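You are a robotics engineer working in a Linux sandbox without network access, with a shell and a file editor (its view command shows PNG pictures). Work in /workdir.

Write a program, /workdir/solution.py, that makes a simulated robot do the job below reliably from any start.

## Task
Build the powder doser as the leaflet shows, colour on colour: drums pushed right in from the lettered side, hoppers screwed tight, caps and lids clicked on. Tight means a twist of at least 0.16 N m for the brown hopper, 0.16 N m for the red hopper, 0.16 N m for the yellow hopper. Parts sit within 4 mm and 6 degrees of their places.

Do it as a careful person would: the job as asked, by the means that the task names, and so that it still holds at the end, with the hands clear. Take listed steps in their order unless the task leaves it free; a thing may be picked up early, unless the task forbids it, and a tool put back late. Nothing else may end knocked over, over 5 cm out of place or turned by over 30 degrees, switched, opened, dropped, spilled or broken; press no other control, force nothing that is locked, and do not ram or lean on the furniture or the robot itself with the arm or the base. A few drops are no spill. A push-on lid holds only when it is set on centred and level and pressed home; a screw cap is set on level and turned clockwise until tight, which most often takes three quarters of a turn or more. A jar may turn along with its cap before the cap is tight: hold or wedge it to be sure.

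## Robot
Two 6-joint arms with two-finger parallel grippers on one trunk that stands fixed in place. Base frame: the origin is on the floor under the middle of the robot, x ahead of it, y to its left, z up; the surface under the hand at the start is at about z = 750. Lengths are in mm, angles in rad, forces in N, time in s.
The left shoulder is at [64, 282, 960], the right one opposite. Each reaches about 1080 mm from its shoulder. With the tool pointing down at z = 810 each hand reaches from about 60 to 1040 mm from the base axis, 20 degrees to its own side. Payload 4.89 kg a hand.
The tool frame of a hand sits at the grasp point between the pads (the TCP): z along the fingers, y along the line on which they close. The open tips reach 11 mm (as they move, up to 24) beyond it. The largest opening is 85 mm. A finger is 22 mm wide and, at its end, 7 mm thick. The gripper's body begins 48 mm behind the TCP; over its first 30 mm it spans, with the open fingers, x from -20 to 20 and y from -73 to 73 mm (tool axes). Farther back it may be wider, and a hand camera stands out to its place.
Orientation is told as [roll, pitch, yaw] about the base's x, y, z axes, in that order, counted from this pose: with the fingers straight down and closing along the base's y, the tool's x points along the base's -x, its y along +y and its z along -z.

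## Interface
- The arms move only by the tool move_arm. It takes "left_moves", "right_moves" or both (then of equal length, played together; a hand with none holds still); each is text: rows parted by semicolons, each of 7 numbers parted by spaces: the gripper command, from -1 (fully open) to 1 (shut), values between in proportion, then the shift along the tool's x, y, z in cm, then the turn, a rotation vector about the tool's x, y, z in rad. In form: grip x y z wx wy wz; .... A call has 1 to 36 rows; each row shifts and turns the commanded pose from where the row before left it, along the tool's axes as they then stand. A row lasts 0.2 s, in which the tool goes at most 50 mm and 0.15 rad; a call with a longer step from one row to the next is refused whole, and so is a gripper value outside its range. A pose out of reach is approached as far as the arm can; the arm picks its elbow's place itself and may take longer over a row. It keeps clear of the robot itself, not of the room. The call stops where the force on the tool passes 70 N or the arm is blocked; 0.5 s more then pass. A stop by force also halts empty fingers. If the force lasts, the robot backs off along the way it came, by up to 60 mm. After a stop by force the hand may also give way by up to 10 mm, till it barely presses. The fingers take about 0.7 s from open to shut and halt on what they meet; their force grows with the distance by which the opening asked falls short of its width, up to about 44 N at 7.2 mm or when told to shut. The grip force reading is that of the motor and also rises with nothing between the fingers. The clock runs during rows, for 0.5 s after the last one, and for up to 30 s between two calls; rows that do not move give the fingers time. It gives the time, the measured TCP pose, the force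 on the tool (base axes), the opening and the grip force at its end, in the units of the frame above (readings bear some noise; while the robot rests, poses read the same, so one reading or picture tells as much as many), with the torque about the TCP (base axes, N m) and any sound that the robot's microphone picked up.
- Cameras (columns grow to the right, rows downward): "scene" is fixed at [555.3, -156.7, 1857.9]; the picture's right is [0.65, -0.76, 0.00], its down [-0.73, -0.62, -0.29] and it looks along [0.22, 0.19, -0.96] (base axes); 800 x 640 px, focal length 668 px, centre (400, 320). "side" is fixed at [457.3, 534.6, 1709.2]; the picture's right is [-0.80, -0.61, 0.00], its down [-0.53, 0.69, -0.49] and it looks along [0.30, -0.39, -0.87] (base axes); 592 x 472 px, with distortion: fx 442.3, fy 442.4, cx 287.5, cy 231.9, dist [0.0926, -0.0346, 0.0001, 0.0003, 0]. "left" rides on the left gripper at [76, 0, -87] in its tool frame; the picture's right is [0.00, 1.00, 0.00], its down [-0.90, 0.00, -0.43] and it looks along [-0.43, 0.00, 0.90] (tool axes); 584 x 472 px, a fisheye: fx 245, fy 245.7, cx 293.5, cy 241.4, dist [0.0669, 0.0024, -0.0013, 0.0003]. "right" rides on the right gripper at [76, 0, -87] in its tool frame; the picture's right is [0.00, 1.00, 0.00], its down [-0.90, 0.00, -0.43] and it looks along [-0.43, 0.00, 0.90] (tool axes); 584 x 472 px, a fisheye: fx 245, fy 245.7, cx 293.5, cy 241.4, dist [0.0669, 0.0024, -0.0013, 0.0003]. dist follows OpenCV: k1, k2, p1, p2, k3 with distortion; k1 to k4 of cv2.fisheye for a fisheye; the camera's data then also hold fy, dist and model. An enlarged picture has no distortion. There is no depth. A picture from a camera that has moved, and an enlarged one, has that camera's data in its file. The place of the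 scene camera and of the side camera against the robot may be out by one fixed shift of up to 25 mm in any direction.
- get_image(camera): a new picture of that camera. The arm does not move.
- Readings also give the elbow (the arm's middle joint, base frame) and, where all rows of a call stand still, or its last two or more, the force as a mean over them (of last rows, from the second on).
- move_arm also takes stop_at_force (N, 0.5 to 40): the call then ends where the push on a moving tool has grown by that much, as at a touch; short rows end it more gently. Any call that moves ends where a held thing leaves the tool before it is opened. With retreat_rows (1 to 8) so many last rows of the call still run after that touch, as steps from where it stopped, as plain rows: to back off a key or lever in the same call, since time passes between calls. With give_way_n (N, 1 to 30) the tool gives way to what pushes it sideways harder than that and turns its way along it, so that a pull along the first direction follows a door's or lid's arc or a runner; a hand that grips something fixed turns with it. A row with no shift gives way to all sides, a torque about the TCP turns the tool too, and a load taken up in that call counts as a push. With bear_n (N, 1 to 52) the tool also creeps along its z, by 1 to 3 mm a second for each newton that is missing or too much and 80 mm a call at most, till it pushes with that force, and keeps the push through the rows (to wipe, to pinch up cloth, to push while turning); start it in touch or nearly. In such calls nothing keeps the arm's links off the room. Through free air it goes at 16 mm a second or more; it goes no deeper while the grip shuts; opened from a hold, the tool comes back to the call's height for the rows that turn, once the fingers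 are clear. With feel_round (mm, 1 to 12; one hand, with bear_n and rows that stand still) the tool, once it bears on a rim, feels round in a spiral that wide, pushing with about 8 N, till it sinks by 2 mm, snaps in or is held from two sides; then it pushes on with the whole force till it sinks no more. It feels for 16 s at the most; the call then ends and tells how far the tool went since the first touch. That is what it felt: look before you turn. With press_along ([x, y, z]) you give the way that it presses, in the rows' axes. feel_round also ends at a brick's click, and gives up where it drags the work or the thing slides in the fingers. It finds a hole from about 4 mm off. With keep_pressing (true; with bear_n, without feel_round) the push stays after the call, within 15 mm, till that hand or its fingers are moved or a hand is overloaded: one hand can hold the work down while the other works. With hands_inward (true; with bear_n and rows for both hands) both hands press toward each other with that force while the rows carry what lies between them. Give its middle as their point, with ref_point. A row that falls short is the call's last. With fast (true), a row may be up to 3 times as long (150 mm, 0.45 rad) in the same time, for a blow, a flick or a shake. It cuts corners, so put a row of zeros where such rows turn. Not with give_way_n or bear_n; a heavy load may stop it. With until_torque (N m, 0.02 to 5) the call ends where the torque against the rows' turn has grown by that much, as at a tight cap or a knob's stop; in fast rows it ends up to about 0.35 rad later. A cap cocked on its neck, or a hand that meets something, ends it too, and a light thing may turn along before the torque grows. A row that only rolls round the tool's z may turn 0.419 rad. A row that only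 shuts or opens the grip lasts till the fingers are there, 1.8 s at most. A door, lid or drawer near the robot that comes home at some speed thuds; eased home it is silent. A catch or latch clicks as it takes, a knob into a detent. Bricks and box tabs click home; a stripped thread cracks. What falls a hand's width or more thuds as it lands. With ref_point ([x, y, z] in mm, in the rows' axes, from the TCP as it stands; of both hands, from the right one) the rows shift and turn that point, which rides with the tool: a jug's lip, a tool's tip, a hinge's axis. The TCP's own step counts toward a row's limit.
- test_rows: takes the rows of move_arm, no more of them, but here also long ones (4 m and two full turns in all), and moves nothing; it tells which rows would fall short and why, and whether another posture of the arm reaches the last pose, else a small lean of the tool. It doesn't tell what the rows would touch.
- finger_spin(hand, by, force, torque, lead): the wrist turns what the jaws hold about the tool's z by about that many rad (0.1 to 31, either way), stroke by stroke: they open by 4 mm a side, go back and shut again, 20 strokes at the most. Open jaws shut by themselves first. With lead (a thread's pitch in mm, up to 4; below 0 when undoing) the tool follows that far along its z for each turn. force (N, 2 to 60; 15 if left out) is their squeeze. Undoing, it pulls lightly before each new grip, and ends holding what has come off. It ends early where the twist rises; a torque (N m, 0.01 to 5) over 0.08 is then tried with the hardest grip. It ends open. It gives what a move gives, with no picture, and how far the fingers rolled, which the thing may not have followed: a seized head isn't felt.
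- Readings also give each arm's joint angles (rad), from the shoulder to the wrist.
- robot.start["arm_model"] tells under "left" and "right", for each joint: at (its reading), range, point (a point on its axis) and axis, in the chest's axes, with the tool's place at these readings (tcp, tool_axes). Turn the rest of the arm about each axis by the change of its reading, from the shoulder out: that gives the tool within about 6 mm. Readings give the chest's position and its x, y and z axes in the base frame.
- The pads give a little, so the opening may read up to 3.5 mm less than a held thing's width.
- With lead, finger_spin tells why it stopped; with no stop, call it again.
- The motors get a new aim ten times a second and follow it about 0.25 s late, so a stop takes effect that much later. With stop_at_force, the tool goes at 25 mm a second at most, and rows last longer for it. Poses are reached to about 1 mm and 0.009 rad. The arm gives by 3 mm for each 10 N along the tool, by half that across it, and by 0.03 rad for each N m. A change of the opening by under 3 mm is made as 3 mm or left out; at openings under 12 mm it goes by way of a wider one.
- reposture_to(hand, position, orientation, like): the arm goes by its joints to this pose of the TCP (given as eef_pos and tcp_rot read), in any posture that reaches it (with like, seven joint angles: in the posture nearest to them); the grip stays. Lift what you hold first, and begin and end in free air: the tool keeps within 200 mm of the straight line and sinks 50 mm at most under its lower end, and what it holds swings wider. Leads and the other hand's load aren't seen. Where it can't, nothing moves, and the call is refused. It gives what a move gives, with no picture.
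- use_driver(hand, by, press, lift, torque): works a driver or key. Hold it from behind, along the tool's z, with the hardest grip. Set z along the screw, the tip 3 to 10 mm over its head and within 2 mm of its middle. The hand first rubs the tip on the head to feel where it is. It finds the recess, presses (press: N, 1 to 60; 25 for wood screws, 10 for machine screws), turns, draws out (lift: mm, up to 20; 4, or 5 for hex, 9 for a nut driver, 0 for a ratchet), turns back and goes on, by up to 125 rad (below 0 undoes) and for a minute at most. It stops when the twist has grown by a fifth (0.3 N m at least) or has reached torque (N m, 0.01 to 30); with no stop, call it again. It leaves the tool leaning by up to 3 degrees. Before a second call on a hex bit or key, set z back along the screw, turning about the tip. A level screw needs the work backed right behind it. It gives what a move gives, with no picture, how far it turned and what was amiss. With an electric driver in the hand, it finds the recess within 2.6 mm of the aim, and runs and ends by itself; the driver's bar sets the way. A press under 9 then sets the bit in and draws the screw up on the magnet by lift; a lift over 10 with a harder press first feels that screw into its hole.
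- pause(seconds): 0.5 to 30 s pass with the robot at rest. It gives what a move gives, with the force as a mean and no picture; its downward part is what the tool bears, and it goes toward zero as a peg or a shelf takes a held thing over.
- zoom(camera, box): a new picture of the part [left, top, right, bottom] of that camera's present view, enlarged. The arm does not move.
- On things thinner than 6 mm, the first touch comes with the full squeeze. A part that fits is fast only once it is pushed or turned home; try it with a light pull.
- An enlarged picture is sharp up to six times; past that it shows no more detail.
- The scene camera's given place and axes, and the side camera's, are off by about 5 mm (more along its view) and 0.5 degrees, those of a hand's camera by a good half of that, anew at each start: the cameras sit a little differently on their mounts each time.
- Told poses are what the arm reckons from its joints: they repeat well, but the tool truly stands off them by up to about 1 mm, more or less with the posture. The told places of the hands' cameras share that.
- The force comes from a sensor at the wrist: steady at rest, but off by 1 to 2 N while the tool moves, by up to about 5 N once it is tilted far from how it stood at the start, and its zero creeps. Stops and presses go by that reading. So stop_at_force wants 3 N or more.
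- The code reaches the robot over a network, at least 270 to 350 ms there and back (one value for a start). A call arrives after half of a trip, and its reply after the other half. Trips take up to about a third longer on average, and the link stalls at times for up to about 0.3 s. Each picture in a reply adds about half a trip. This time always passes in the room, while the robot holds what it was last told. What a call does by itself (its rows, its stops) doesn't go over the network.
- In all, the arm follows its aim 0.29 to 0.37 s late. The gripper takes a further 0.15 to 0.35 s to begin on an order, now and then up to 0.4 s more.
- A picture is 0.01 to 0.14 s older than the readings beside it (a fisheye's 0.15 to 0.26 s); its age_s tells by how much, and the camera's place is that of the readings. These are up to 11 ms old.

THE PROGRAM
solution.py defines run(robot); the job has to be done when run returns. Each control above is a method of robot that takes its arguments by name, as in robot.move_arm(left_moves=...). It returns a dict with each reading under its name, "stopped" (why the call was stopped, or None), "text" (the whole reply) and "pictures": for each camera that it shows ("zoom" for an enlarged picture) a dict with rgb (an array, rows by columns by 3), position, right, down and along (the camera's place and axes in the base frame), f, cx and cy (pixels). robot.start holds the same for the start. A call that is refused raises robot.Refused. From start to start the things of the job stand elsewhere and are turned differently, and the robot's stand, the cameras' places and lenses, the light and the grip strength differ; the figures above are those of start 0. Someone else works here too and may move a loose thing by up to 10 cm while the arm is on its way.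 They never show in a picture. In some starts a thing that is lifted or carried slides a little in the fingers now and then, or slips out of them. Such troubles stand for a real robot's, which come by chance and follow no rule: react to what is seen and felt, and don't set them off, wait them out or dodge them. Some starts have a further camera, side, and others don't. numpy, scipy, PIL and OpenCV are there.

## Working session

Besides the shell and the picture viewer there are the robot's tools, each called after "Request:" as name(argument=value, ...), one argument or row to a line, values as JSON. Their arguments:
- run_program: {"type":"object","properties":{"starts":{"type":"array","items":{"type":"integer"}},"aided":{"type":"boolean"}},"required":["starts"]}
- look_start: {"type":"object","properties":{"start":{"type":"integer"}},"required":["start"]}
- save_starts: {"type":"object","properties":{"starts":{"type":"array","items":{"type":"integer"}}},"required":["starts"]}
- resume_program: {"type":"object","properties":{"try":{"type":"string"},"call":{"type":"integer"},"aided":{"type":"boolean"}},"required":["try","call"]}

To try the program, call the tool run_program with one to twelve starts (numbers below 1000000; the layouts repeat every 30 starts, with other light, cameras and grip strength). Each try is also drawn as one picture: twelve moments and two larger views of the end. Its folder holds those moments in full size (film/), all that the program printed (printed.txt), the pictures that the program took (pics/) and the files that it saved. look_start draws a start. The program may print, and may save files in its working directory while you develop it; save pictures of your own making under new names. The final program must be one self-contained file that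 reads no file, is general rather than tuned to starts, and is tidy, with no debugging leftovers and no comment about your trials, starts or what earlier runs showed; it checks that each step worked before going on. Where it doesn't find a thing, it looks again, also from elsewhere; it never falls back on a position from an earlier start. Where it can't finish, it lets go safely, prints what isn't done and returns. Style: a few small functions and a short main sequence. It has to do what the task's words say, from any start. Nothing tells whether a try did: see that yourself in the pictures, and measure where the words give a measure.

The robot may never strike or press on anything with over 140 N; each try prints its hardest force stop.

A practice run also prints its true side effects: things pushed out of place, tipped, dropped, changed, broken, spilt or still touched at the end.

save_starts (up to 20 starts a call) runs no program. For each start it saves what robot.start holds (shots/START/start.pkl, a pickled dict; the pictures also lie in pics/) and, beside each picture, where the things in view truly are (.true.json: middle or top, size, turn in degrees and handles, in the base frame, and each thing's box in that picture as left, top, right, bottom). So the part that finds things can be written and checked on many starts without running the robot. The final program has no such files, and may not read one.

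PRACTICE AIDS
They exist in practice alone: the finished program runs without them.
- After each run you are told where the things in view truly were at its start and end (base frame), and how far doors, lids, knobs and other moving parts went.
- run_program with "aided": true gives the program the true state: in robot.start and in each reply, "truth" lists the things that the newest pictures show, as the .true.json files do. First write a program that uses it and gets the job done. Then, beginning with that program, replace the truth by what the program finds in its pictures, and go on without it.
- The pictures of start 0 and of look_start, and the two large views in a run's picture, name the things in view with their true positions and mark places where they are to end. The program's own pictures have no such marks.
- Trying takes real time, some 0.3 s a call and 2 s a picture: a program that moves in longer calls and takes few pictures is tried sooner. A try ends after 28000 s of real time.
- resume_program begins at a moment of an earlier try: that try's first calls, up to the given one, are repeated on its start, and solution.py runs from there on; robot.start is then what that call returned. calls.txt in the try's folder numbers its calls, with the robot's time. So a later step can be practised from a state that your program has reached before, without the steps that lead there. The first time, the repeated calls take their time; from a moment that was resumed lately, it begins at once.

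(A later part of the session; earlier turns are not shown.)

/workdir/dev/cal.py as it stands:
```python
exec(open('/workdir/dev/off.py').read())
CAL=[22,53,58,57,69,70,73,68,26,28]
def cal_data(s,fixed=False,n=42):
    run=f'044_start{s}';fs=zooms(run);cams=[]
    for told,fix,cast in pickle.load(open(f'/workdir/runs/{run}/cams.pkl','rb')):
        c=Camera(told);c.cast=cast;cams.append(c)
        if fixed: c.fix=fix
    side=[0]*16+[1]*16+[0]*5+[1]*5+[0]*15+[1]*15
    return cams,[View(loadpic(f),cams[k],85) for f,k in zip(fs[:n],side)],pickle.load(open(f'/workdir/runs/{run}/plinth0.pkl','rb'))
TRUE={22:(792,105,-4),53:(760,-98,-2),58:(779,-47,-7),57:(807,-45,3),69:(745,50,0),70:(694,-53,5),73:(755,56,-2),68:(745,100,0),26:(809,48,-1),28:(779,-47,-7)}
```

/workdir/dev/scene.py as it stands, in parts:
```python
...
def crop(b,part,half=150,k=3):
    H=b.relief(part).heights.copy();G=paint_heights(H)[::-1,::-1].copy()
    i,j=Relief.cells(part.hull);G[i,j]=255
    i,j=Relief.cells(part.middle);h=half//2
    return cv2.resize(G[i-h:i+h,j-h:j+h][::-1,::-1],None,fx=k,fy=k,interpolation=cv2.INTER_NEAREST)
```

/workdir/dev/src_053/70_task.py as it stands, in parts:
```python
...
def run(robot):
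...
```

Request:
run_program(
  starts=[1230,1352,1476,1599,1602,1724,1847,1970,2094,2217],
)

```text
start 1230: the program ran to its end; ended at 2568 s after 1071 calls; force stops 0; side effects: none; picture: runs/054_start1230/film.png
truly, at the start (base frame, mm): doser plinth middle [864.0, 52.0, 758.0], turned -90.0 degrees; doser bridge middle [989.0, 56.0, 758.0], turned -91.0 degrees; beech upright middle [955.0, 265.0, 813.0], turned -90.0 degrees; beech upright middle [955.0, -165.0, 813.0], turned -90.0 degrees; portion cup middle [730.0, 295.0, 778.0], turned 104.0 degrees; brown valve housing middle [736.0, 109.0, 779.0], turned 140.0 degrees; dosing drum middle [723.0, 388.0, 770.0], turned -118.0 degrees; portion cup middle [1005.0, 339.0, 774.0], turned 64.0 degrees; red valve housing middle [692.0, -148.0, 779.0], turned -174.0 degrees; dosing drum middle [693.0, -233.0, 762.0], turned -166.0 degrees; portion cup middle [694.0, -18.0, 768.0], turned -156.0 degrees; yellow valve housing middle [684.0, -405.0, 779.0], turned -105.0 degrees; dosing drum middle [755.0, -295.0, 776.0], turned -90.0 degrees; black locking cap middle [1018.0, 406.0, 758.0], turned 152.0 degrees; black locking cap middle [904.0, -237.0, 768.0], turned -69.0 degrees; brown hopper middle [1082.0, 485.0, 778.0], turned 3.0 degrees
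truly, at the end (base frame, mm): doser plinth middle [821.0, 53.0, 758.0], turned -90.0 degrees; doser bridge middle [822.0, 52.0, 844.0], turned -90.0 degrees; beech upright middle [823.0, 197.0, 809.0], turned -90.0 degrees; beech upright middle [820.0, -93.0, 809.0], turned -91.0 degrees; portion cup middle [821.0, 52.0, 774.0], turned 89.0 degrees; brown valve housing middle [822.0, 137.0, 866.0], turned -91.0 degrees; dosing drum middle [810.0, 137.0, 868.0], turned -91.0 degrees; portion cup middle [822.0, 138.0, 774.0], turned 44.0 degrees; red valve housing middle [822.0, 52.0, 866.0], turned -90.0 degrees; dosing drum middle [810.0, 52.0, 868.0], turned -90.0 degrees; portion cup middle [821.0, -32.0, 774.0], turned -167.0 degrees; yellow valve housing middle [821.0, -33.0, 866.0], turned -91.0 degrees; dosing drum middle [810.0, -33.0, 868.0], turned -91.0 degrees; black locking cap middle [823.0, 197.0, 861.0], turned 164.0 degrees; black locking cap middle [820.0, -93.0, 861.0], turned -128.0 degrees; brown hopper middle [822.0, 137.0, 925.0], turned 107.0 degrees
The doser is built.

start 1352: the program ran to its end; ended at 2775 s after 1128 calls; force stops 0; side effects: none; picture: runs/054_start1352/film.png
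truly, at the start (base frame, mm): doser plinth middle [833.0, -54.0, 758.0], turned -88.0 degrees; doser bridge middle [968.0, -53.0, 758.0], turned -93.0 degrees; beech upright middle [946.0, 168.0, 813.0], turned -93.0 degrees; beech upright middle [955.0, -265.0, 813.0], turned -90.0 degrees; portion cup middle [692.0, 152.0, 773.0], turned 56.0 degrees; brown valve housing middle [880.0, 162.0, 789.0], turned 98.0 degrees; dosing drum middle [751.0, 273.0, 776.0], turned -93.0 degrees; portion cup middle [966.0, 234.0, 778.0], turned 101.0 degrees; red valve housing middle [666.0, -456.0, 779.0], turned 15.0 degrees; dosing drum middle [665.0, -317.0, 762.0], turned -180.0 degrees; portion cup middle [679.0, -183.0, 768.0], turned -65.0 degrees; yellow valve housing middle [1024.0, -344.0, 779.0], turned 168.0 degrees; dosing drum middle [679.0, -365.0, 762.0], turned -42.0 degrees; black locking cap middle [899.0, 341.0, 768.0], turned -118.0 degrees; black locking cap middle [905.0, -362.0, 768.0], turned -163.0 degrees; brown hopper middle [1086.0, 393.0, 778.0], turned 14.0 degrees
truly, at the end (base frame, mm): doser plinth middle [809.0, -55.0, 758.0], turned -89.0 degrees; doser bridge middle [810.0, -54.0, 844.0], turned -89.0 degrees; beech upright middle [806.0, 91.0, 809.0], turned -89.0 degrees; beech upright middle [813.0, -199.0, 809.0], turned -89.0 degrees; portion cup middle [809.0, -55.0, 774.0], turned 126.0 degrees; brown valve housing middle [808.0, 30.0, 866.0], turned -89.0 degrees; dosing drum middle [796.0, 30.0, 868.0], turned -89.0 degrees; portion cup middle [807.0, 31.0, 774.0], turned 132.0 degrees; red valve housing middle [810.0, -54.0, 866.0], turned -89.0 degrees; dosing drum middle [799.0, -54.0, 868.0], turned -89.0 degrees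; portion cup middle [812.0, -140.0, 774.0], turned -44.0 degrees; yellow valve housing middle [812.0, -140.0, 866.0], turned -89.0 degrees; dosing drum middle [801.0, -140.0, 868.0], turned -89.0 degrees; black locking cap middle [806.0, 91.0, 861.0], turned -148.0 degrees; black locking cap middle [813.0, -199.0, 861.0], turned -63.0 degrees; brown hopper middle [808.0, 30.0, 925.0], turned -168.0 degrees
The doser is built.

start 1476: the program ran to its end; ended at 2467 s after 1009 calls; force stops 0; side effects: none; picture: runs/054_start1476/film.png
truly, at the start (base frame, mm): doser plinth middle [749.0, -8.0, 758.0], turned -91.0 degrees; doser bridge middle [865.0, -9.0, 758.0], turned -91.0 degrees; beech upright middle [861.0, 207.0, 813.0], turned -90.0 degrees; beech upright middle [855.0, -215.0, 813.0], turned -90.0 degrees; portion cup middle [611.0, 147.0, 768.0], turned -68.0 degrees; brown valve housing middle [692.0, 235.0, 789.0], turned 27.0 degrees; dosing drum middle [661.0, 302.0, 776.0], turned -90.0 degrees; portion cup middle [955.0, 392.0, 768.0], turned -25.0 degrees; red valve housing middle [690.0, -430.0, 789.0], turned -151.0 degrees; dosing drum middle [571.0, -199.0, 762.0], turned -9.0 degrees; portion cup middle [921.0, -290.0, 768.0], turned -144.0 degrees; yellow valve housing middle [632.0, -137.0, 779.0], turned 17.0 degrees; dosing drum middle [655.0, -345.0, 776.0], turned -90.0 degrees; black locking cap middle [826.0, 304.0, 768.0], turned -89.0 degrees; black locking cap middle [835.0, -307.0, 768.0], turned -86.0 degrees; brown hopper middle [860.0, 403.0, 799.0], turned -90.0 degrees
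truly, at the end (base frame, mm): doser plinth middle [749.0, -8.0, 758.0], turned -91.0 degrees; doser bridge middle [749.0, -9.0, 844.0], turned -91.0 degrees; beech upright middle [753.0, 137.0, 809.0], turned -91.0 degrees; beech upright middle [745.0, -154.0, 809.0], turned -91.0 degrees; portion cup middle [749.0, -9.0, 774.0], turned -69.0 degrees; brown valve housing middle [751.0, 76.0, 866.0], turned -92.0 degrees; dosing drum middle [739.0, 77.0, 868.0], turned -92.0 degrees; portion cup middle [751.0, 77.0, 774.0], turned 137.0 degrees; red valve housing middle [750.0, -9.0, 866.0], turned -93.0 degrees; dosing drum middle [738.0, -8.0, 868.0], turned -93.0 degrees; portion cup middle [748.0, -94.0, 774.0], turned 170.0 degrees; yellow valve housing middle [748.0, -94.0, 866.0], turned -93.0 degrees; dosing drum middle [736.0, -93.0, 868.0], turned -93.0 degrees; black locking cap middle [753.0, 137.0, 861.0], turned -91.0 degrees; black locking cap middle [745.0, -154.0, 861.0], turned -4.0 degrees; brown hopper middle [751.0, 76.0, 925.0], turned 42.0 degrees
Mishap: the cup is not where it was
The doser is built.

start 1599: the program ran to its end; ended at 2718 s after 1101 calls; force stops 0; side effects: none; picture: runs/054_start1599/film.png
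truly, at the start (base frame, mm): doser plinth middle [745.0, 50.0, 758.0], turned -90.0 degrees; doser bridge middle [875.0, 50.0, 758.0], turned -90.0 degrees; beech upright middle [855.0, 265.0, 813.0], turned -90.0 degrees; beech upright middle [855.0, -165.0, 813.0], turned -90.0 degrees; portion cup middle [586.0, 250.0, 768.0], turned -25.0 degrees; brown valve housing middle [743.0, 475.0, 789.0], turned 144.0 degrees; dosing drum middle [666.0, 285.0, 772.0], turned 133.0 degrees; portion cup middle [953.0, 477.0, 768.0], turned 57.0 degrees; red valve housing middle [647.0, -1.0, 779.0], turned 52.0 degrees; dosing drum middle [608.0, -186.0, 768.0], turned 83.0 degrees; portion cup middle [764.0, -207.0, 778.0], turned 178.0 degrees; yellow valve housing middle [927.0, -358.0, 779.0], turned -4.0 degrees; dosing drum middle [655.0, -295.0, 776.0], turned -90.0 degrees; black locking cap middle [919.0, 407.0, 758.0], turned -26.0 degrees; black locking cap middle [908.0, -260.0, 761.0], turned 82.0 degrees; brown hopper middle [820.0, 442.0, 788.0], turned -93.0 degrees
truly, at the end (base frame, mm): doser plinth middle [745.0, 50.0, 758.0], turned -90.0 degrees; doser bridge middle [745.0, 50.0, 844.0], turned -90.0 degrees; beech upright middle [745.0, 195.0, 809.0], turned -90.0 degrees; beech upright middle [745.0, -95.0, 809.0], turned -90.0 degrees; portion cup middle [745.0, 50.0, 774.0], turned -40.0 degrees; brown valve housing middle [746.0, 135.0, 866.0], turned -90.0 degrees; dosing drum middle [734.0, 135.0, 868.0], turned -90.0 degrees; portion cup middle [745.0, 135.0, 774.0], turned 46.0 degrees; red valve housing middle [745.0, 50.0, 866.0], turned -90.0 degrees; dosing drum middle [733.0, 50.0, 868.0], turned -90.0 degrees; portion cup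 middle [744.0, -34.0, 774.0], turned -166.0 degrees; yellow valve housing middle [744.0, -35.0, 866.0], turned -91.0 degrees; dosing drum middle [732.0, -35.0, 868.0], turned -91.0 degrees; black locking cap middle [745.0, 195.0, 861.0], turned -54.0 degrees; black locking cap middle [745.0, -95.0, 861.0], turned 43.0 degrees; brown hopper middle [746.0, 135.0, 925.0], turned -31.0 degrees
Mishap: the upright was sliding out of the fingers
Mishap: the bridge is not where it was
Mishap: the brown lid slipped out of the fingers
The doser is built.

start 1602: the program ran to its end; ended at 2713 s after 1112 calls; force stops 0; side effects: none; picture: runs/054_start1602/film.png
truly, at the start (base frame, mm): doser plinth middle [798.0, 45.0, 758.0], turned -87.0 degrees; doser bridge middle [925.0, 50.0, 758.0], turned -90.0 degrees; beech upright middle [905.0, 265.0, 813.0], turned -90.0 degrees; beech upright middle [905.0, -165.0, 813.0], turned -90.0 degrees; portion cup middle [650.0, 243.0, 773.0], turned 126.0 degrees; brown valve housing middle [910.0, 318.0, 789.0], turned 43.0 degrees; dosing drum middle [719.0, 412.0, 772.0], turned 68.0 degrees; portion cup middle [775.0, 510.0, 773.0], turned 23.0 degrees; red valve housing middle [1008.0, -234.0, 779.0], turned 144.0 degrees; dosing drum middle [613.0, -213.0, 762.0], turned 17.0 degrees; portion cup middle [639.0, 50.0, 768.0], turned 87.0 degrees; yellow valve housing middle [624.0, -127.0, 779.0], turned 46.0 degrees; dosing drum middle [705.0, -295.0, 776.0], turned -90.0 degrees; black locking cap middle [872.0, 393.0, 768.0], turned 105.0 degrees; black locking cap middle [849.0, -158.0, 768.0], turned 114.0 degrees; brown hopper middle [1036.0, 473.0, 778.0], turned -165.0 degrees
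truly, at the end (base frame, mm): doser plinth middle [799.0, 45.0, 758.0], turned -87.0 degrees; doser bridge middle [800.0, 45.0, 844.0], turned -87.0 degrees; beech upright middle [793.0, 190.0, 809.0], turned -87.0 degrees; beech upright middle [805.0, -100.0, 809.0], turned -87.0 degrees; portion cup middle [800.0, 45.0, 774.0], turned 114.0 degrees; brown valve housing middle [796.0, 130.0, 866.0], turned -88.0 degrees; dosing drum middle [784.0, 130.0, 868.0], turned 92.0 degrees; portion cup middle [796.0, 130.0, 774.0], turned -30.0 degrees; red valve housing middle [799.0, 45.0, 866.0], turned -88.0 degrees; dosing drum middle [787.0, 44.0, 868.0], turned -88.0 degrees; portion cup middle [802.0, -40.0, 774.0], turned 76.0 degrees; yellow valve housing middle [804.0, -40.0, 866.0], turned -87.0 degrees; dosing drum middle [792.0, -40.0, 868.0], turned -87.0 degrees; black locking cap middle [793.0, 190.0, 861.0], turned 36.0 degrees; black locking cap middle [805.0, -100.0, 861.0], turned -176.0 degrees; brown hopper middle [796.0, 130.0, 925.0], turned 110.0 degrees
Mishap: the red housing was sliding out of the fingers
Mishap: the drum slipped out of the fingers
Mishap: there is no safe way to get at it
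The doser is built.

start 1724: the program ran to its end; ended at 2386 s after 986 calls; force stops 0; side effects: none; picture: runs/054_start1724/film.png
truly, at the start (base frame, mm): doser plinth middle [695.0, 50.0, 758.0], turned -90.0 degrees; doser bridge middle [819.0, 44.0, 758.0], turned -87.0 degrees; beech upright middle [818.0, 268.0, 813.0], turned -88.0 degrees; beech upright middle [805.0, -165.0, 813.0], turned -90.0 degrees; portion cup middle [618.0, 272.0, 778.0], turned -88.0 degrees; brown valve housing middle [557.0, 160.0, 779.0], turned 74.0 degrees; dosing drum middle [616.0, 357.0, 776.0], turned -88.0 degrees; portion cup middle [525.0, 267.0, 768.0], turned -13.0 degrees; red valve housing middle [587.0, -52.0, 779.0], turned 40.0 degrees; dosing drum middle [574.0, -186.0, 771.0], turned 61.0 degrees; portion cup middle [869.0, -239.0, 768.0], turned -56.0 degrees; yellow valve housing middle [879.0, -320.0, 779.0], turned 29.0 degrees; dosing drum middle [605.0, -295.0, 776.0], turned -90.0 degrees; black locking cap middle [833.0, 360.0, 768.0], turned 143.0 degrees; black locking cap middle [782.0, -263.0, 768.0], turned -58.0 degrees; brown hopper middle [871.0, 460.0, 782.0], turned -20.0 degrees
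truly, at the end (base frame, mm): doser plinth middle [695.0, 50.0, 758.0], turned -90.0 degrees; doser bridge middle [696.0, 50.0, 844.0], turned -90.0 degrees; beech upright middle [695.0, 195.0, 809.0], turned -90.0 degrees; beech upright middle [695.0, -95.0, 809.0], turned -90.0 degrees; portion cup middle [695.0, 135.0, 774.0], turned -100.0 degrees; brown valve housing middle [695.0, 135.0, 866.0], turned -90.0 degrees; dosing drum middle [683.0, 135.0, 868.0], turned -90.0 degrees; portion cup middle [695.0, 49.0, 774.0], turned -28.0 degrees; red valve housing middle [695.0, 50.0, 866.0], turned -90.0 degrees; dosing drum middle [683.0, 50.0, 868.0], turned -90.0 degrees; portion cup middle [696.0, -34.0, 774.0], turned 20.0 degrees; yellow valve housing middle [696.0, -35.0, 866.0], turned -90.0 degrees; dosing drum middle [685.0, -35.0, 868.0], turned -90.0 degrees; black locking cap middle [695.0, 195.0, 861.0], turned 89.0 degrees; black locking cap middle [695.0, -95.0, 861.0], turned -42.0 degrees; brown hopper middle [695.0, 135.0, 925.0], turned -66.0 degrees
The doser is built.

start 1847: the program ran to its end; ended at 2380 s after 1023 calls; force stops 0; side effects: none; picture: runs/054_start1847/film.png
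truly, at the start (base frame, mm): doser plinth middle [745.0, 1.0, 758.0], turned -87.0 degrees; doser bridge middle [879.0, 14.0, 758.0], turned -88.0 degrees; beech upright middle [854.0, 236.0, 813.0], turned -89.0 degrees; beech upright middle [855.0, -215.0, 813.0], turned -90.0 degrees; portion cup middle [611.0, 186.0, 773.0], turned -137.0 degrees; brown valve housing middle [735.0, 255.0, 789.0], turned 112.0 degrees; dosing drum middle [653.0, 327.0, 776.0], turned -89.0 degrees; portion cup middle [820.0, 410.0, 778.0], turned 125.0 degrees; red valve housing middle [927.0, -280.0, 779.0], turned 105.0 degrees; dosing drum middle [568.0, -298.0, 762.0], turned 126.0 degrees; portion cup middle [582.0, -224.0, 768.0], turned -96.0 degrees; yellow valve housing middle [582.0, -150.0, 779.0], turned -129.0 degrees; dosing drum middle [655.0, -345.0, 776.0], turned -90.0 degrees; black locking cap middle [845.0, 336.0, 768.0], turned -133.0 degrees; black locking cap middle [799.0, -290.0, 768.0], turned -9.0 degrees; brown hopper middle [913.0, 410.0, 778.0], turned -94.0 degrees
truly, at the end (base frame, mm): doser plinth middle [744.0, 0.0, 758.0], turned -88.0 degrees; doser bridge middle [744.0, 0.0, 844.0], turned -88.0 degrees; beech upright middle [738.0, 145.0, 809.0], turned -88.0 degrees; beech upright middle [750.0, -145.0, 809.0], turned -88.0 degrees; portion cup middle [744.0, -1.0, 774.0], turned -153.0 degrees; brown valve housing middle [740.0, 84.0, 866.0], turned -87.0 degrees; dosing drum middle [728.0, 84.0, 868.0], turned -87.0 degrees; portion cup middle [741.0, 85.0, 774.0], turned 98.0 degrees; red valve housing middle [743.0, 0.0, 866.0], turned -88.0 degrees; dosing drum middle [731.0, -1.0, 868.0], turned -88.0 degrees; portion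 cup middle [747.0, -84.0, 774.0], turned -128.0 degrees; yellow valve housing middle [747.0, -85.0, 866.0], turned -88.0 degrees; dosing drum middle [735.0, -86.0, 868.0], turned -88.0 degrees; black locking cap middle [738.0, 145.0, 861.0], turned 167.0 degrees; black locking cap middle [750.0, -145.0, 861.0], turned -53.0 degrees; brown hopper middle [740.0, 84.0, 925.0], turned -44.0 degrees
Mishap: the bridge slipped out of the fingers
Mishap: the drum slipped out of the fingers
The doser is built.

start 1970: the program ran to its end; ended at 2455 s after 1035 calls; force stops 0; side effects: none; picture: runs/054_start1970/film.png
truly, at the start (base frame, mm): doser plinth middle [806.0, -104.0, 758.0], turned -94.0 degrees; doser bridge middle [925.0, -100.0, 758.0], turned -90.0 degrees; beech upright middle [905.0, 115.0, 813.0], turned -90.0 degrees; beech upright middle [902.0, -316.0, 813.0], turned -89.0 degrees; portion cup middle [685.0, 51.0, 768.0], turned -157.0 degrees; brown valve housing middle [667.0, -47.0, 779.0], turned -45.0 degrees; dosing drum middle [705.0, 210.0, 776.0], turned -90.0 degrees; portion cup middle [674.0, 370.0, 768.0], turned 18.0 degrees; red valve housing middle [778.0, -328.0, 789.0], turned -56.0 degrees; dosing drum middle [705.0, -400.0, 776.0], turned -89.0 degrees; portion cup middle [670.0, -328.0, 778.0], turned 160.0 degrees; yellow valve housing middle [623.0, -490.0, 779.0], turned -21.0 degrees; dosing drum middle [706.0, -450.0, 776.0], turned -89.0 degrees; black locking cap middle [978.0, 234.0, 758.0], turned -54.0 degrees; black locking cap middle [901.0, -431.0, 768.0], turned -122.0 degrees; brown hopper middle [889.0, 304.0, 788.0], turned -24.0 degrees
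truly, at the end (base frame, mm): doser plinth middle [770.0, -102.0, 758.0], turned -93.0 degrees; doser bridge middle [770.0, -102.0, 844.0], turned -93.0 degrees; beech upright middle [776.0, 43.0, 809.0], turned -93.0 degrees; beech upright middle [763.0, -247.0, 809.0], turned -93.0 degrees; portion cup middle [769.0, -103.0, 774.0], turned -178.0 degrees; brown valve housing middle [775.0, -18.0, 866.0], turned -93.0 degrees; dosing drum middle [763.0, -17.0, 868.0], turned -93.0 degrees; portion cup middle [775.0, -18.0, 774.0], turned 11.0 degrees; red valve housing middle [770.0, -102.0, 866.0], turned -93.0 degrees; dosing drum middle [758.0, -102.0, 868.0], turned -93.0 degrees; portion cup middle [766.0, -187.0, 774.0], turned -168.0 degrees; yellow valve housing middle [765.0, -187.0, 866.0], turned -94.0 degrees; dosing drum middle [754.0, -186.0, 868.0], turned 86.0 degrees; black locking cap middle [776.0, 43.0, 861.0], turned 2.0 degrees; black locking cap middle [763.0, -247.0, 861.0], turned 118.0 degrees; brown hopper middle [775.0, -18.0, 925.0], turned -32.0 degrees
The doser is built.

start 2094: the program ran to its end; ended at 2202 s after 981 calls; force stops 0; side effects: none; picture: runs/054_start2094/film.png
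truly, at the start (base frame, mm): doser plinth middle [745.0, 0.0, 758.0], turned -90.0 degrees; doser bridge middle [867.0, 12.0, 758.0], turned -90.0 degrees; beech upright middle [855.0, 215.0, 813.0], turned -90.0 degrees; beech upright middle [843.0, -212.0, 813.0], turned -92.0 degrees; portion cup middle [647.0, 137.0, 768.0], turned -97.0 degrees; brown valve housing middle [583.0, 222.0, 779.0], turned 81.0 degrees; dosing drum middle [541.0, 324.0, 762.0], turned -149.0 degrees; portion cup middle [695.0, 213.0, 778.0], turned -15.0 degrees; red valve housing middle [739.0, -223.0, 789.0], turned -87.0 degrees; dosing drum middle [642.0, -287.0, 776.0], turned -92.0 degrees; portion cup middle [603.0, -102.0, 768.0], turned -53.0 degrees; yellow valve housing middle [553.0, -393.0, 779.0], turned 89.0 degrees; dosing drum middle [640.0, -337.0, 776.0], turned -92.0 degrees; black locking cap middle [932.0, 380.0, 758.0], turned 85.0 degrees; black locking cap middle [920.0, -296.0, 758.0], turned -127.0 degrees; brown hopper middle [988.0, 477.0, 778.0], turned -167.0 degrees
truly, at the end (base frame, mm): doser plinth middle [745.0, 0.0, 758.0], turned -90.0 degrees; doser bridge middle [745.0, 0.0, 844.0], turned -90.0 degrees; beech upright middle [745.0, 145.0, 809.0], turned -90.0 degrees; beech upright middle [745.0, -145.0, 809.0], turned -90.0 degrees; portion cup middle [746.0, -1.0, 774.0], turned -127.0 degrees; brown valve housing middle [583.0, 222.0, 779.0], turned 81.0 degrees; dosing drum middle [541.0, 324.0, 762.0], turned -149.0 degrees; portion cup middle [744.0, 85.0, 774.0], turned -16.0 degrees; red valve housing middle [739.0, -223.0, 789.0], turned -87.0 degrees; dosing drum middle [642.0, -287.0, 776.0], turned -92.0 degrees;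 portion cup middle [746.0, -86.0, 774.0], turned -38.0 degrees; yellow valve housing middle [553.0, -393.0, 779.0], turned 89.0 degrees; dosing drum middle [640.0, -337.0, 776.0], turned -92.0 degrees; black locking cap middle [756.0, 175.0, 762.0], turned 180.0 degrees; black locking cap middle [920.0, -296.0, 758.0], turned -127.0 degrees; brown hopper middle [988.0, 477.0, 778.0], turned -167.0 degrees
Mishap: the cap is not where it was
Mishap: the cap slipped out of the fingers
Mishap: there is no safe way to get at it
Mishap: there is no safe way to get at it
Mishap: the cap is not where it was
Mishap: the cap is not where it was
Mishap: the fingers met something on their way to the cap
Mishap: the fingers met something on their way to the cap
Mishap: the cap is not where it was
Mishap: the cap is not where it was
Not done: cap, cap, red housing, brown housing, yellow housing, drum, drum, drum, red hopper, brown hopper, yellow hopper, red lid, brown lid, yellow lid

start 2217: the program ran to its end; ended at 2520 s after 1038 calls; force stops 0; side effects: none; picture: runs/054_start2217/film.png
truly, at the start (base frame, mm): doser plinth middle [807.0, -45.0, 758.0], turned -87.0 degrees; doser bridge middle [924.0, -60.0, 758.0], turned -89.0 degrees; beech upright middle [911.0, 185.0, 813.0], turned -87.0 degrees; beech upright middle [905.0, -265.0, 813.0], turned -90.0 degrees; portion cup middle [637.0, 97.0, 768.0], turned 28.0 degrees; brown valve housing middle [671.0, 312.0, 789.0], turned 110.0 degrees; dosing drum middle [754.0, 251.0, 772.0], turned 180.0 degrees; portion cup middle [762.0, 365.0, 778.0], turned 169.0 degrees; red valve housing middle [700.0, -186.0, 779.0], turned 95.0 degrees; dosing drum middle [705.0, -345.0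, 776.0], turned -90.0 degrees; portion cup middle [957.0, -386.0, 773.0], turned 67.0 degrees; yellow valve housing middle [634.0, -371.0, 779.0], turned 28.0 degrees; dosing drum middle [705.0, -395.0, 776.0], turned -90.0 degrees; black locking cap middle [930.0, 304.0, 768.0], turned 72.0 degrees; black locking cap middle [990.0, -303.0, 758.0], turned 108.0 degrees; brown hopper middle [946.0, 366.0, 786.0], turned 3.0 degrees
truly, at the end (base frame, mm): doser plinth middle [807.0, -45.0, 758.0], turned -87.0 degrees; doser bridge middle [808.0, -44.0, 844.0], turned -87.0 degrees; beech upright middle [800.0, 100.0, 809.0], turned -87.0 degrees; beech upright middle [815.0, -189.0, 809.0], turned -87.0 degrees; portion cup middle [808.0, -45.0, 774.0], turned -55.0 degrees; brown valve housing middle [804.0, 40.0, 866.0], turned -87.0 degrees; dosing drum middle [792.0, 40.0, 868.0], turned -87.0 degrees; portion cup middle [802.0, 41.0, 774.0], turned 130.0 degrees; red valve housing middle [808.0, -44.0, 866.0], turned -86.0 degrees; dosing drum middle [797.0, -45.0, 868.0], turned -86.0 degrees; portion cup middle [812.0, -129.0, 774.0], turned 54.0 degrees; yellow valve housing middle [813.0, -129.0, 866.0], turned -87.0 degrees; dosing drum middle [801.0, -129.0, 868.0], turned -87.0 degrees; black locking cap middle [800.0, 100.0, 861.0], turned 38.0 degrees; black locking cap middle [815.0, -189.0, 861.0], turned 69.0 degrees; brown hopper middle [804.0, 40.0, 925.0], turned -27.0 degrees
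Mishap: the fingers missed the cap and shut to 0 mm
The doser is built.
```

```bash
cd /workdir && cmp solution.py dev/solution_054.py && echo same && cat runs/054_start1970/printed.txt runs/054_start1602/printed.txt
```

```text
same
The doser is built.
Mishap: the red housing was sliding out of the fingers
Mishap: the drum slipped out of the fingers
Mishap: there is no safe way to get at it
The doser is built.
```

View /workdir/runs/054_start2094/film.png

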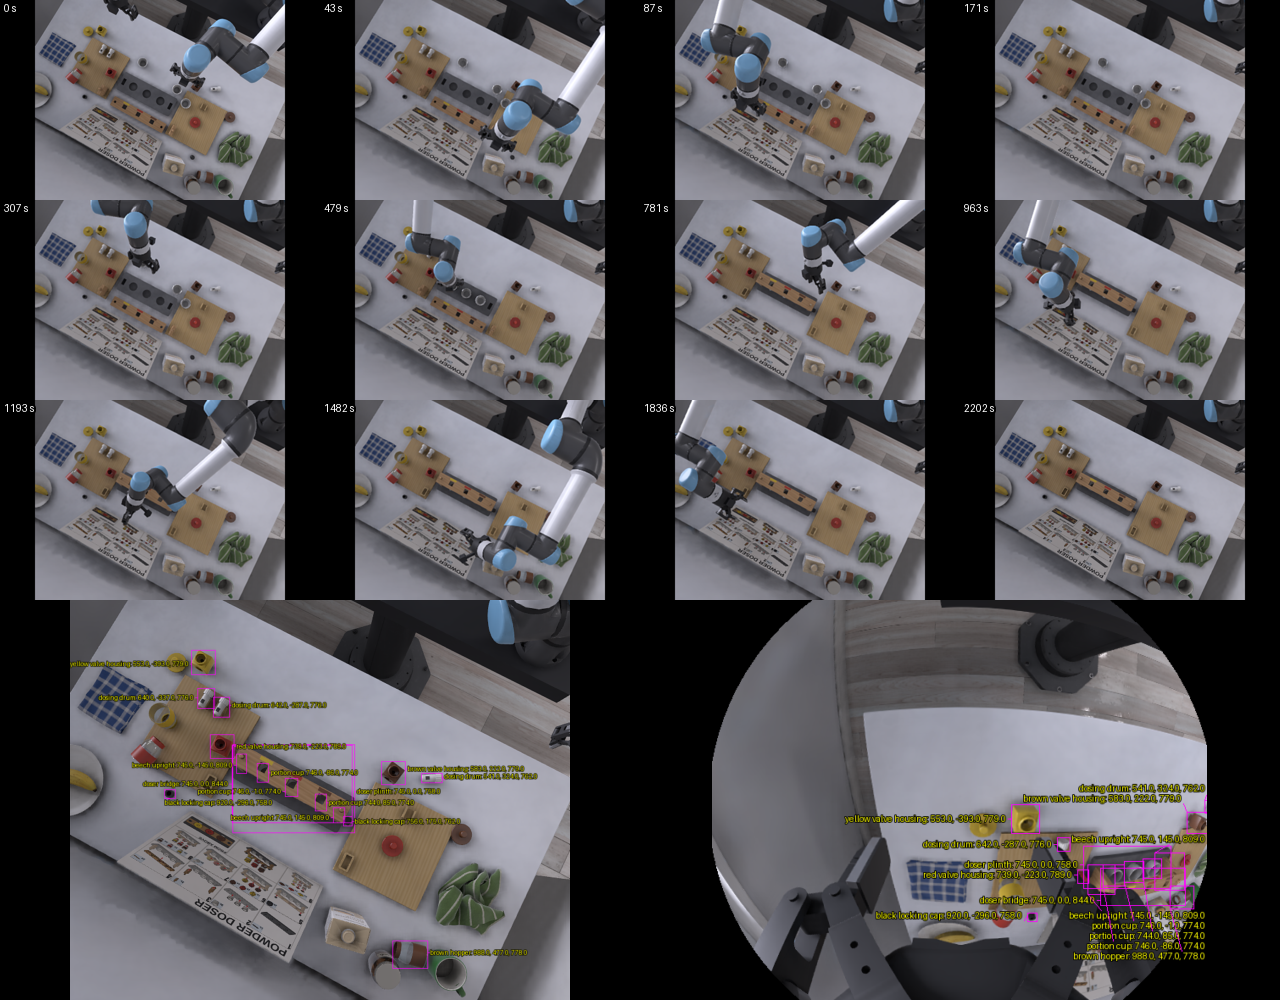

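```bash
cd /workdir && cat > /tmp/crops.py <<'E'
import json,glob,os,numpy as np
from PIL import Image, ImageDraw
def crops(run,p,t0,t1,half,k):
    times={}
    for l in open(f'{run}/calls.txt'):
        q=l.split()
        try: times[int(q[0])]=float(q[1])
        except: pass
    out=[]
    for f in glob.glob(f'{run}/pics/*_zoom.png'):
        n=int(os.path.basename(f).split('_')[0]); t=times.get(n,0)
        if not t0<t<t1: continue
        c=json.load(open(f[:-4]+'.json')); d=np.array(p,float)-c['position']; z=d@c['along']
        if z<20: continue
        w,h=Image.open(f).size
        u=c['cx']+c['f']*(d@c['right'])/z; v=c['cy']+c['f']*(d@c['down'])/z; r=c['f']*half/z
        if r*.5<u<w-r*.5 and r*.5<v<h-r*.5: out.append((t,n,f,u,v,r))
    out.sort()
    if len(out)>k: out=[out[int(i)] for i in np.linspace(0,len(out)-1,k)]
    ims=[]
    for t,n,f,u,v,r in out:
        im=Image.open(f).convert('RGB').crop((int(u-r),int(v-r),int(u+r),int(v+r))).resize((260,260),Image.LANCZOS)
        ImageDraw.Draw(im).text((4,4),f'{run[14:]} {n} {t:.0f}s',fill=(0,255,0)); ims.append(im)
    return ims
def sheet(ims,name,cols=7):
    w,h=ims[0].size
    M=Image.new('RGB',(cols*w,-(-len(ims)//cols)*h))
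    for i,im in enumerate(ims): M.paste(im,((i%cols)*w,(i//cols)*h))
    M.save(name)
sheet(crops('runs/054_start2094',(756,175,762),850,2300,60,21),'/tmp/cap2094.png')
sheet(crops('runs/054_start1970',(758,-186,872),1300,2100,40,21)+crops('runs/054_start1602',(788,130,872),1500,2350,40,21),'/tmp/drums054.png')
ims=[]
for s in (1230,1352,1476,1599,1602,1724,1847,1970,2217):
    im=Image.open(sorted(glob.glob(f'runs/054_start{s}/film/11_*.png'))[0]).convert('RGB')
    ImageDraw.Draw(im).text((5,5),str(s),fill=(255,0,0)); ims.append(im)
sheet(ims,'/tmp/end054.png',3)
E
timeout 120 python /tmp/crops.py
```

```text
(no output)
```

View /tmp/end054.png

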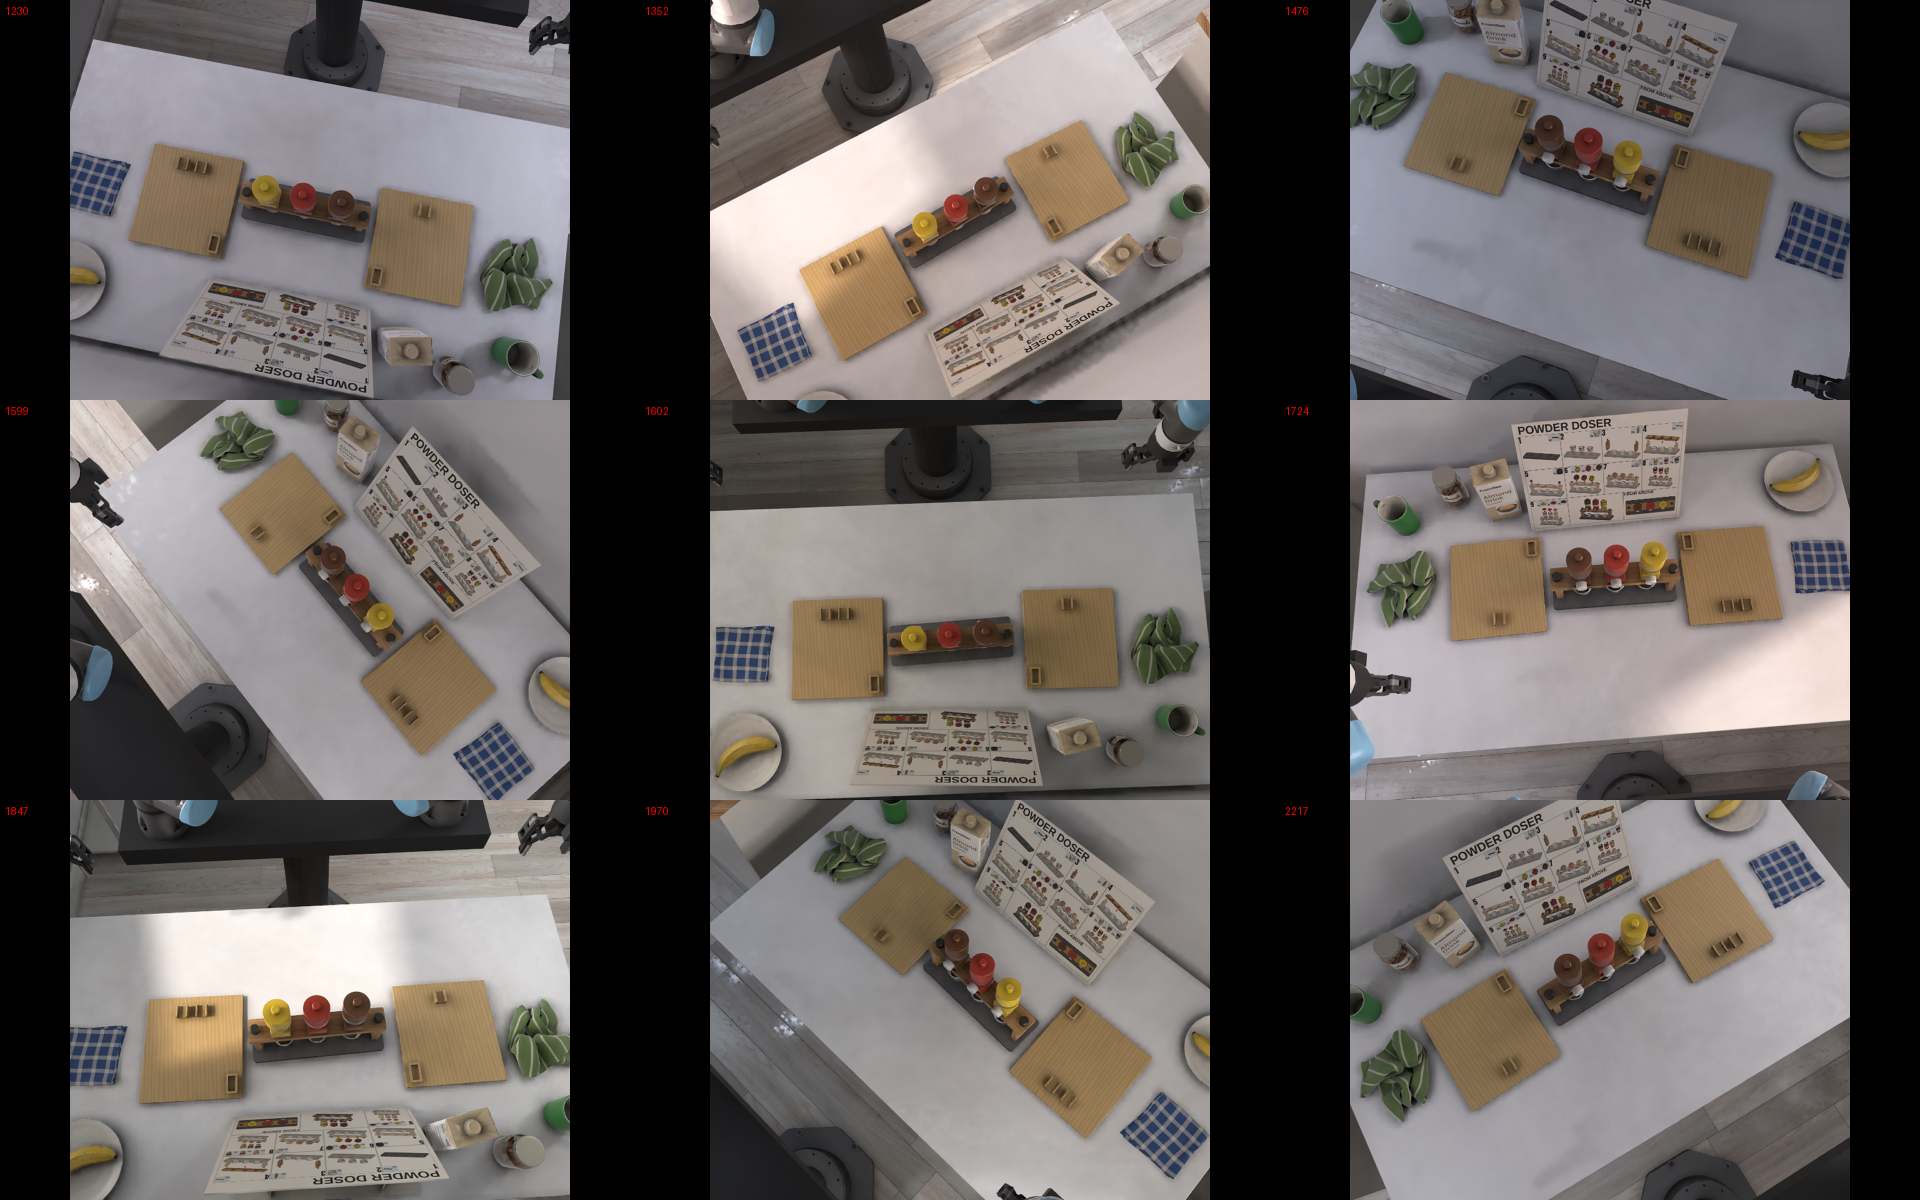

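View /tmp/cap2094.png

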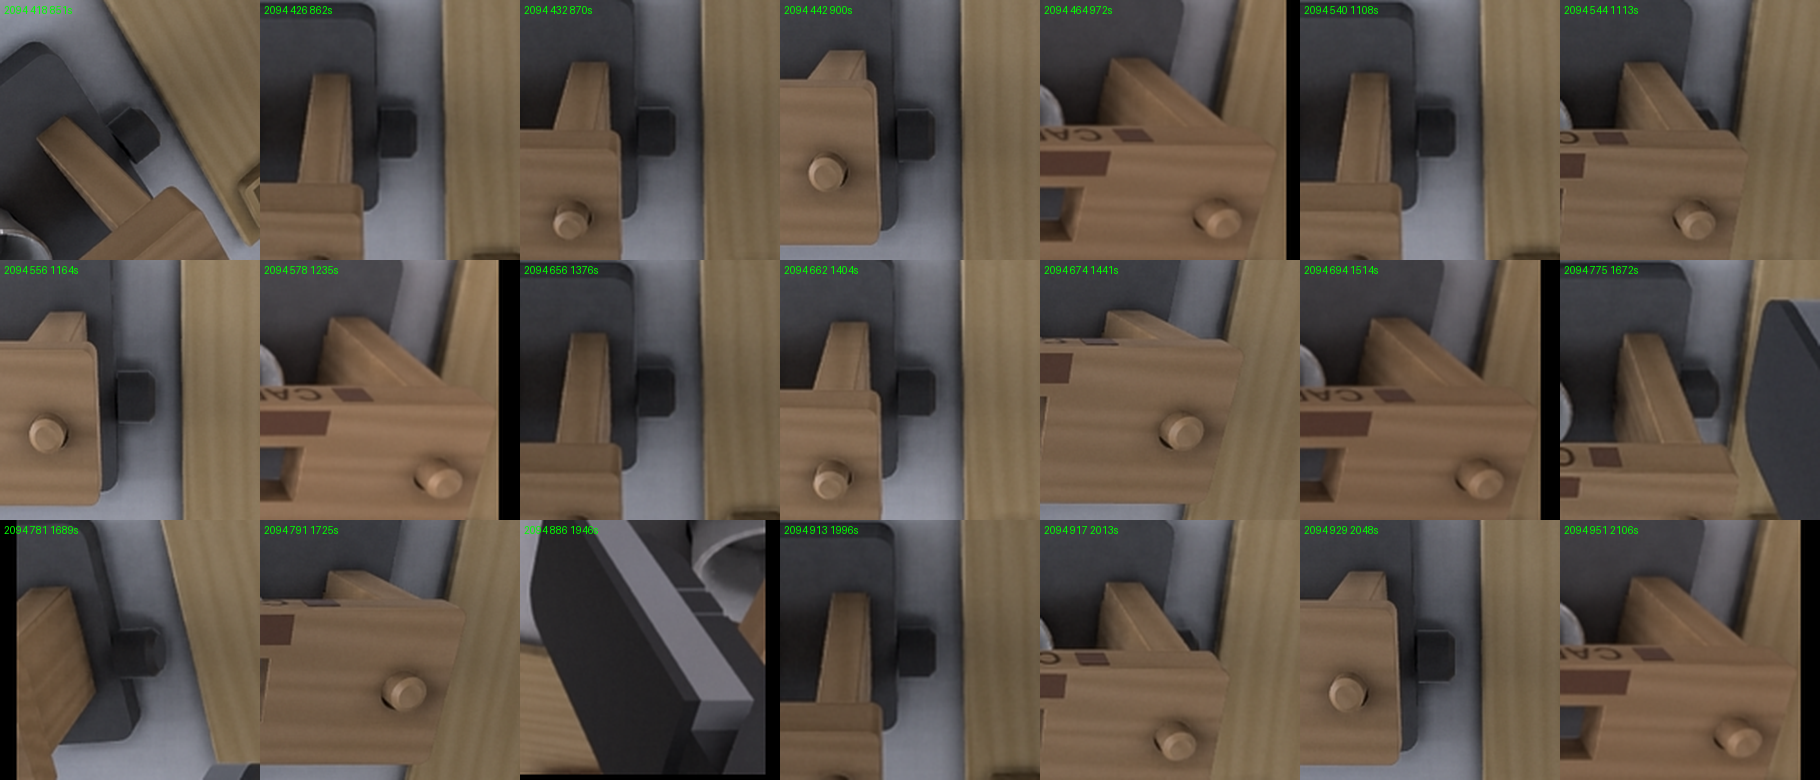

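View /tmp/drums054.png

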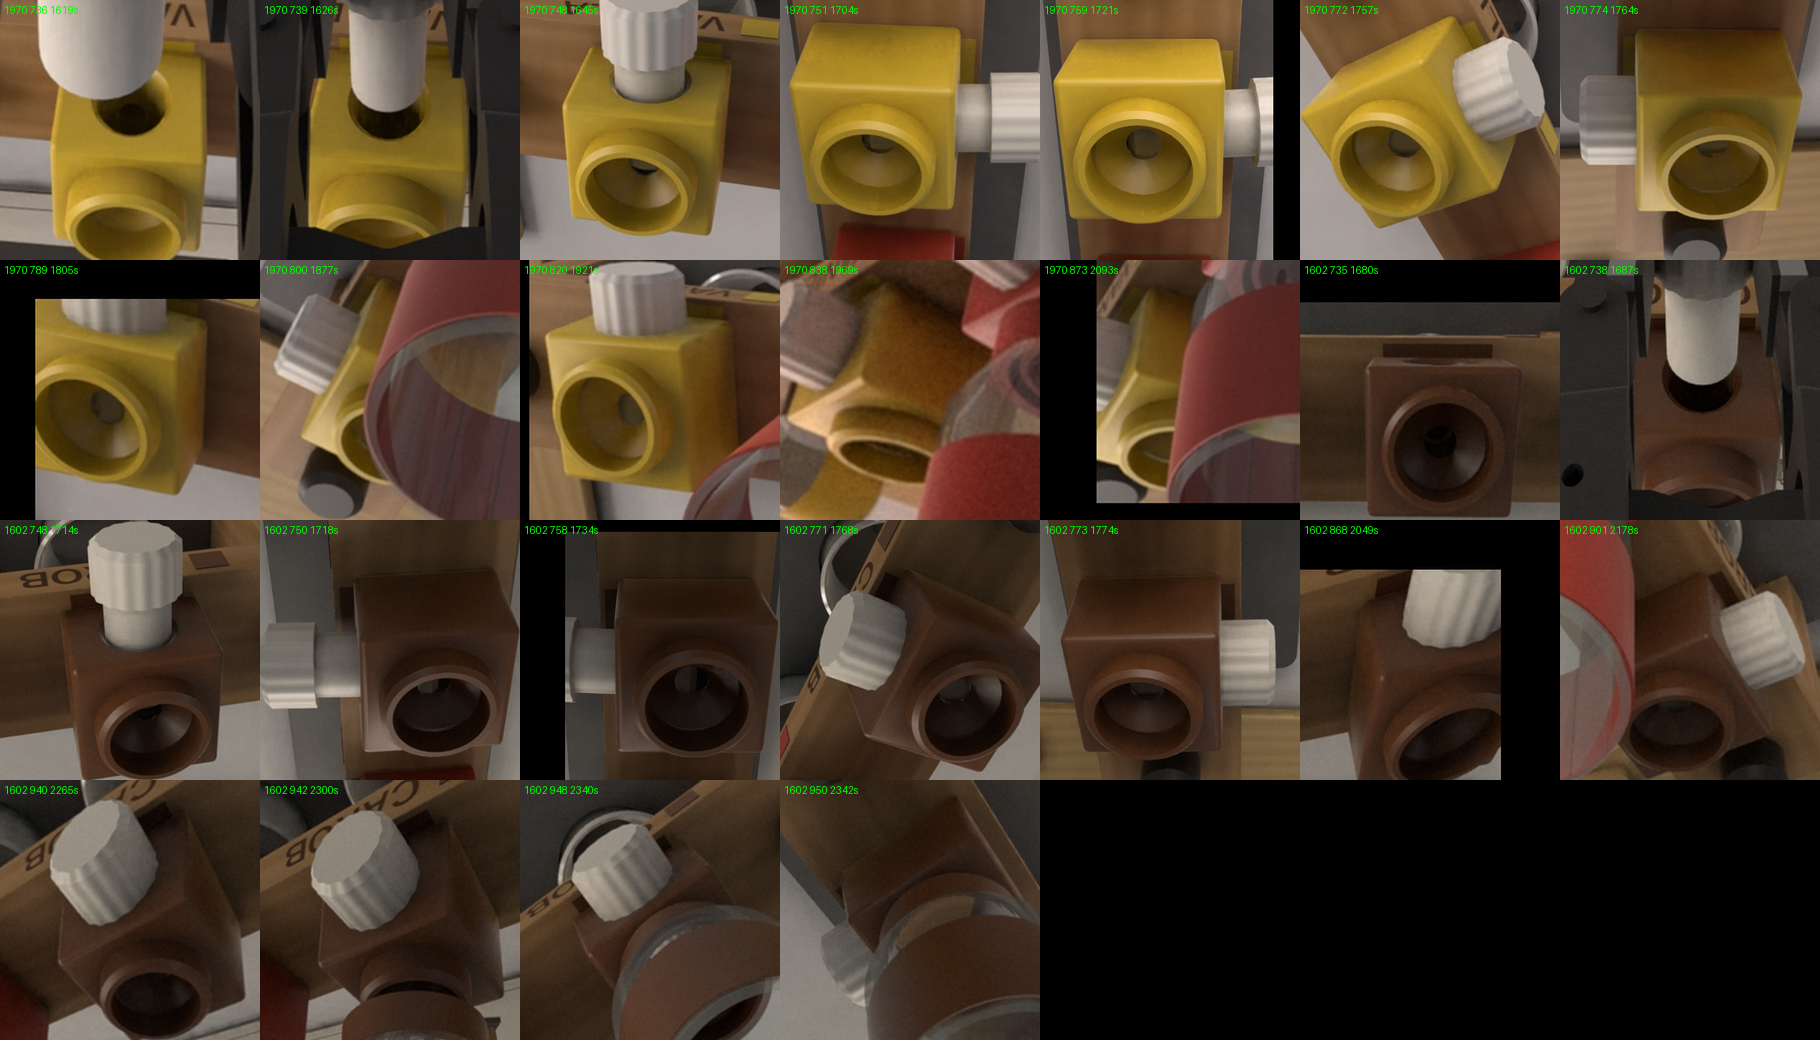

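```bash
cd /workdir && sed -n '1,/^sheet(crops/p' /tmp/crops.py | head -n -1 > /tmp/c2.py && cat >> /tmp/c2.py <<'E'
r='runs/054_start1970'
ims=crops(r,(706,-450,776),0,1620,45,7)+crops(r,(705,-400,776),0,1620,45,7)
for f in sorted(glob.glob(f'{r}/pics/*_zoom.png'),key=lambda f:int(os.path.basename(f).split('_')[0])):
    n=int(os.path.basename(f).split('_')[0])
    if 690<=n<=740:
        im=Image.open(f).convert('RGB').resize((260,260)); ImageDraw.Draw(im).text((4,4),f'call {n}',fill=(255,255,0)); ims.append(im)
sheet(ims,'/tmp/drum1970.png')
E
timeout 100 python /tmp/c2.py; cmp solution.py runs/054_start1970/solution.py && echo "final file = tested file"
```

```text
final file = tested file
```

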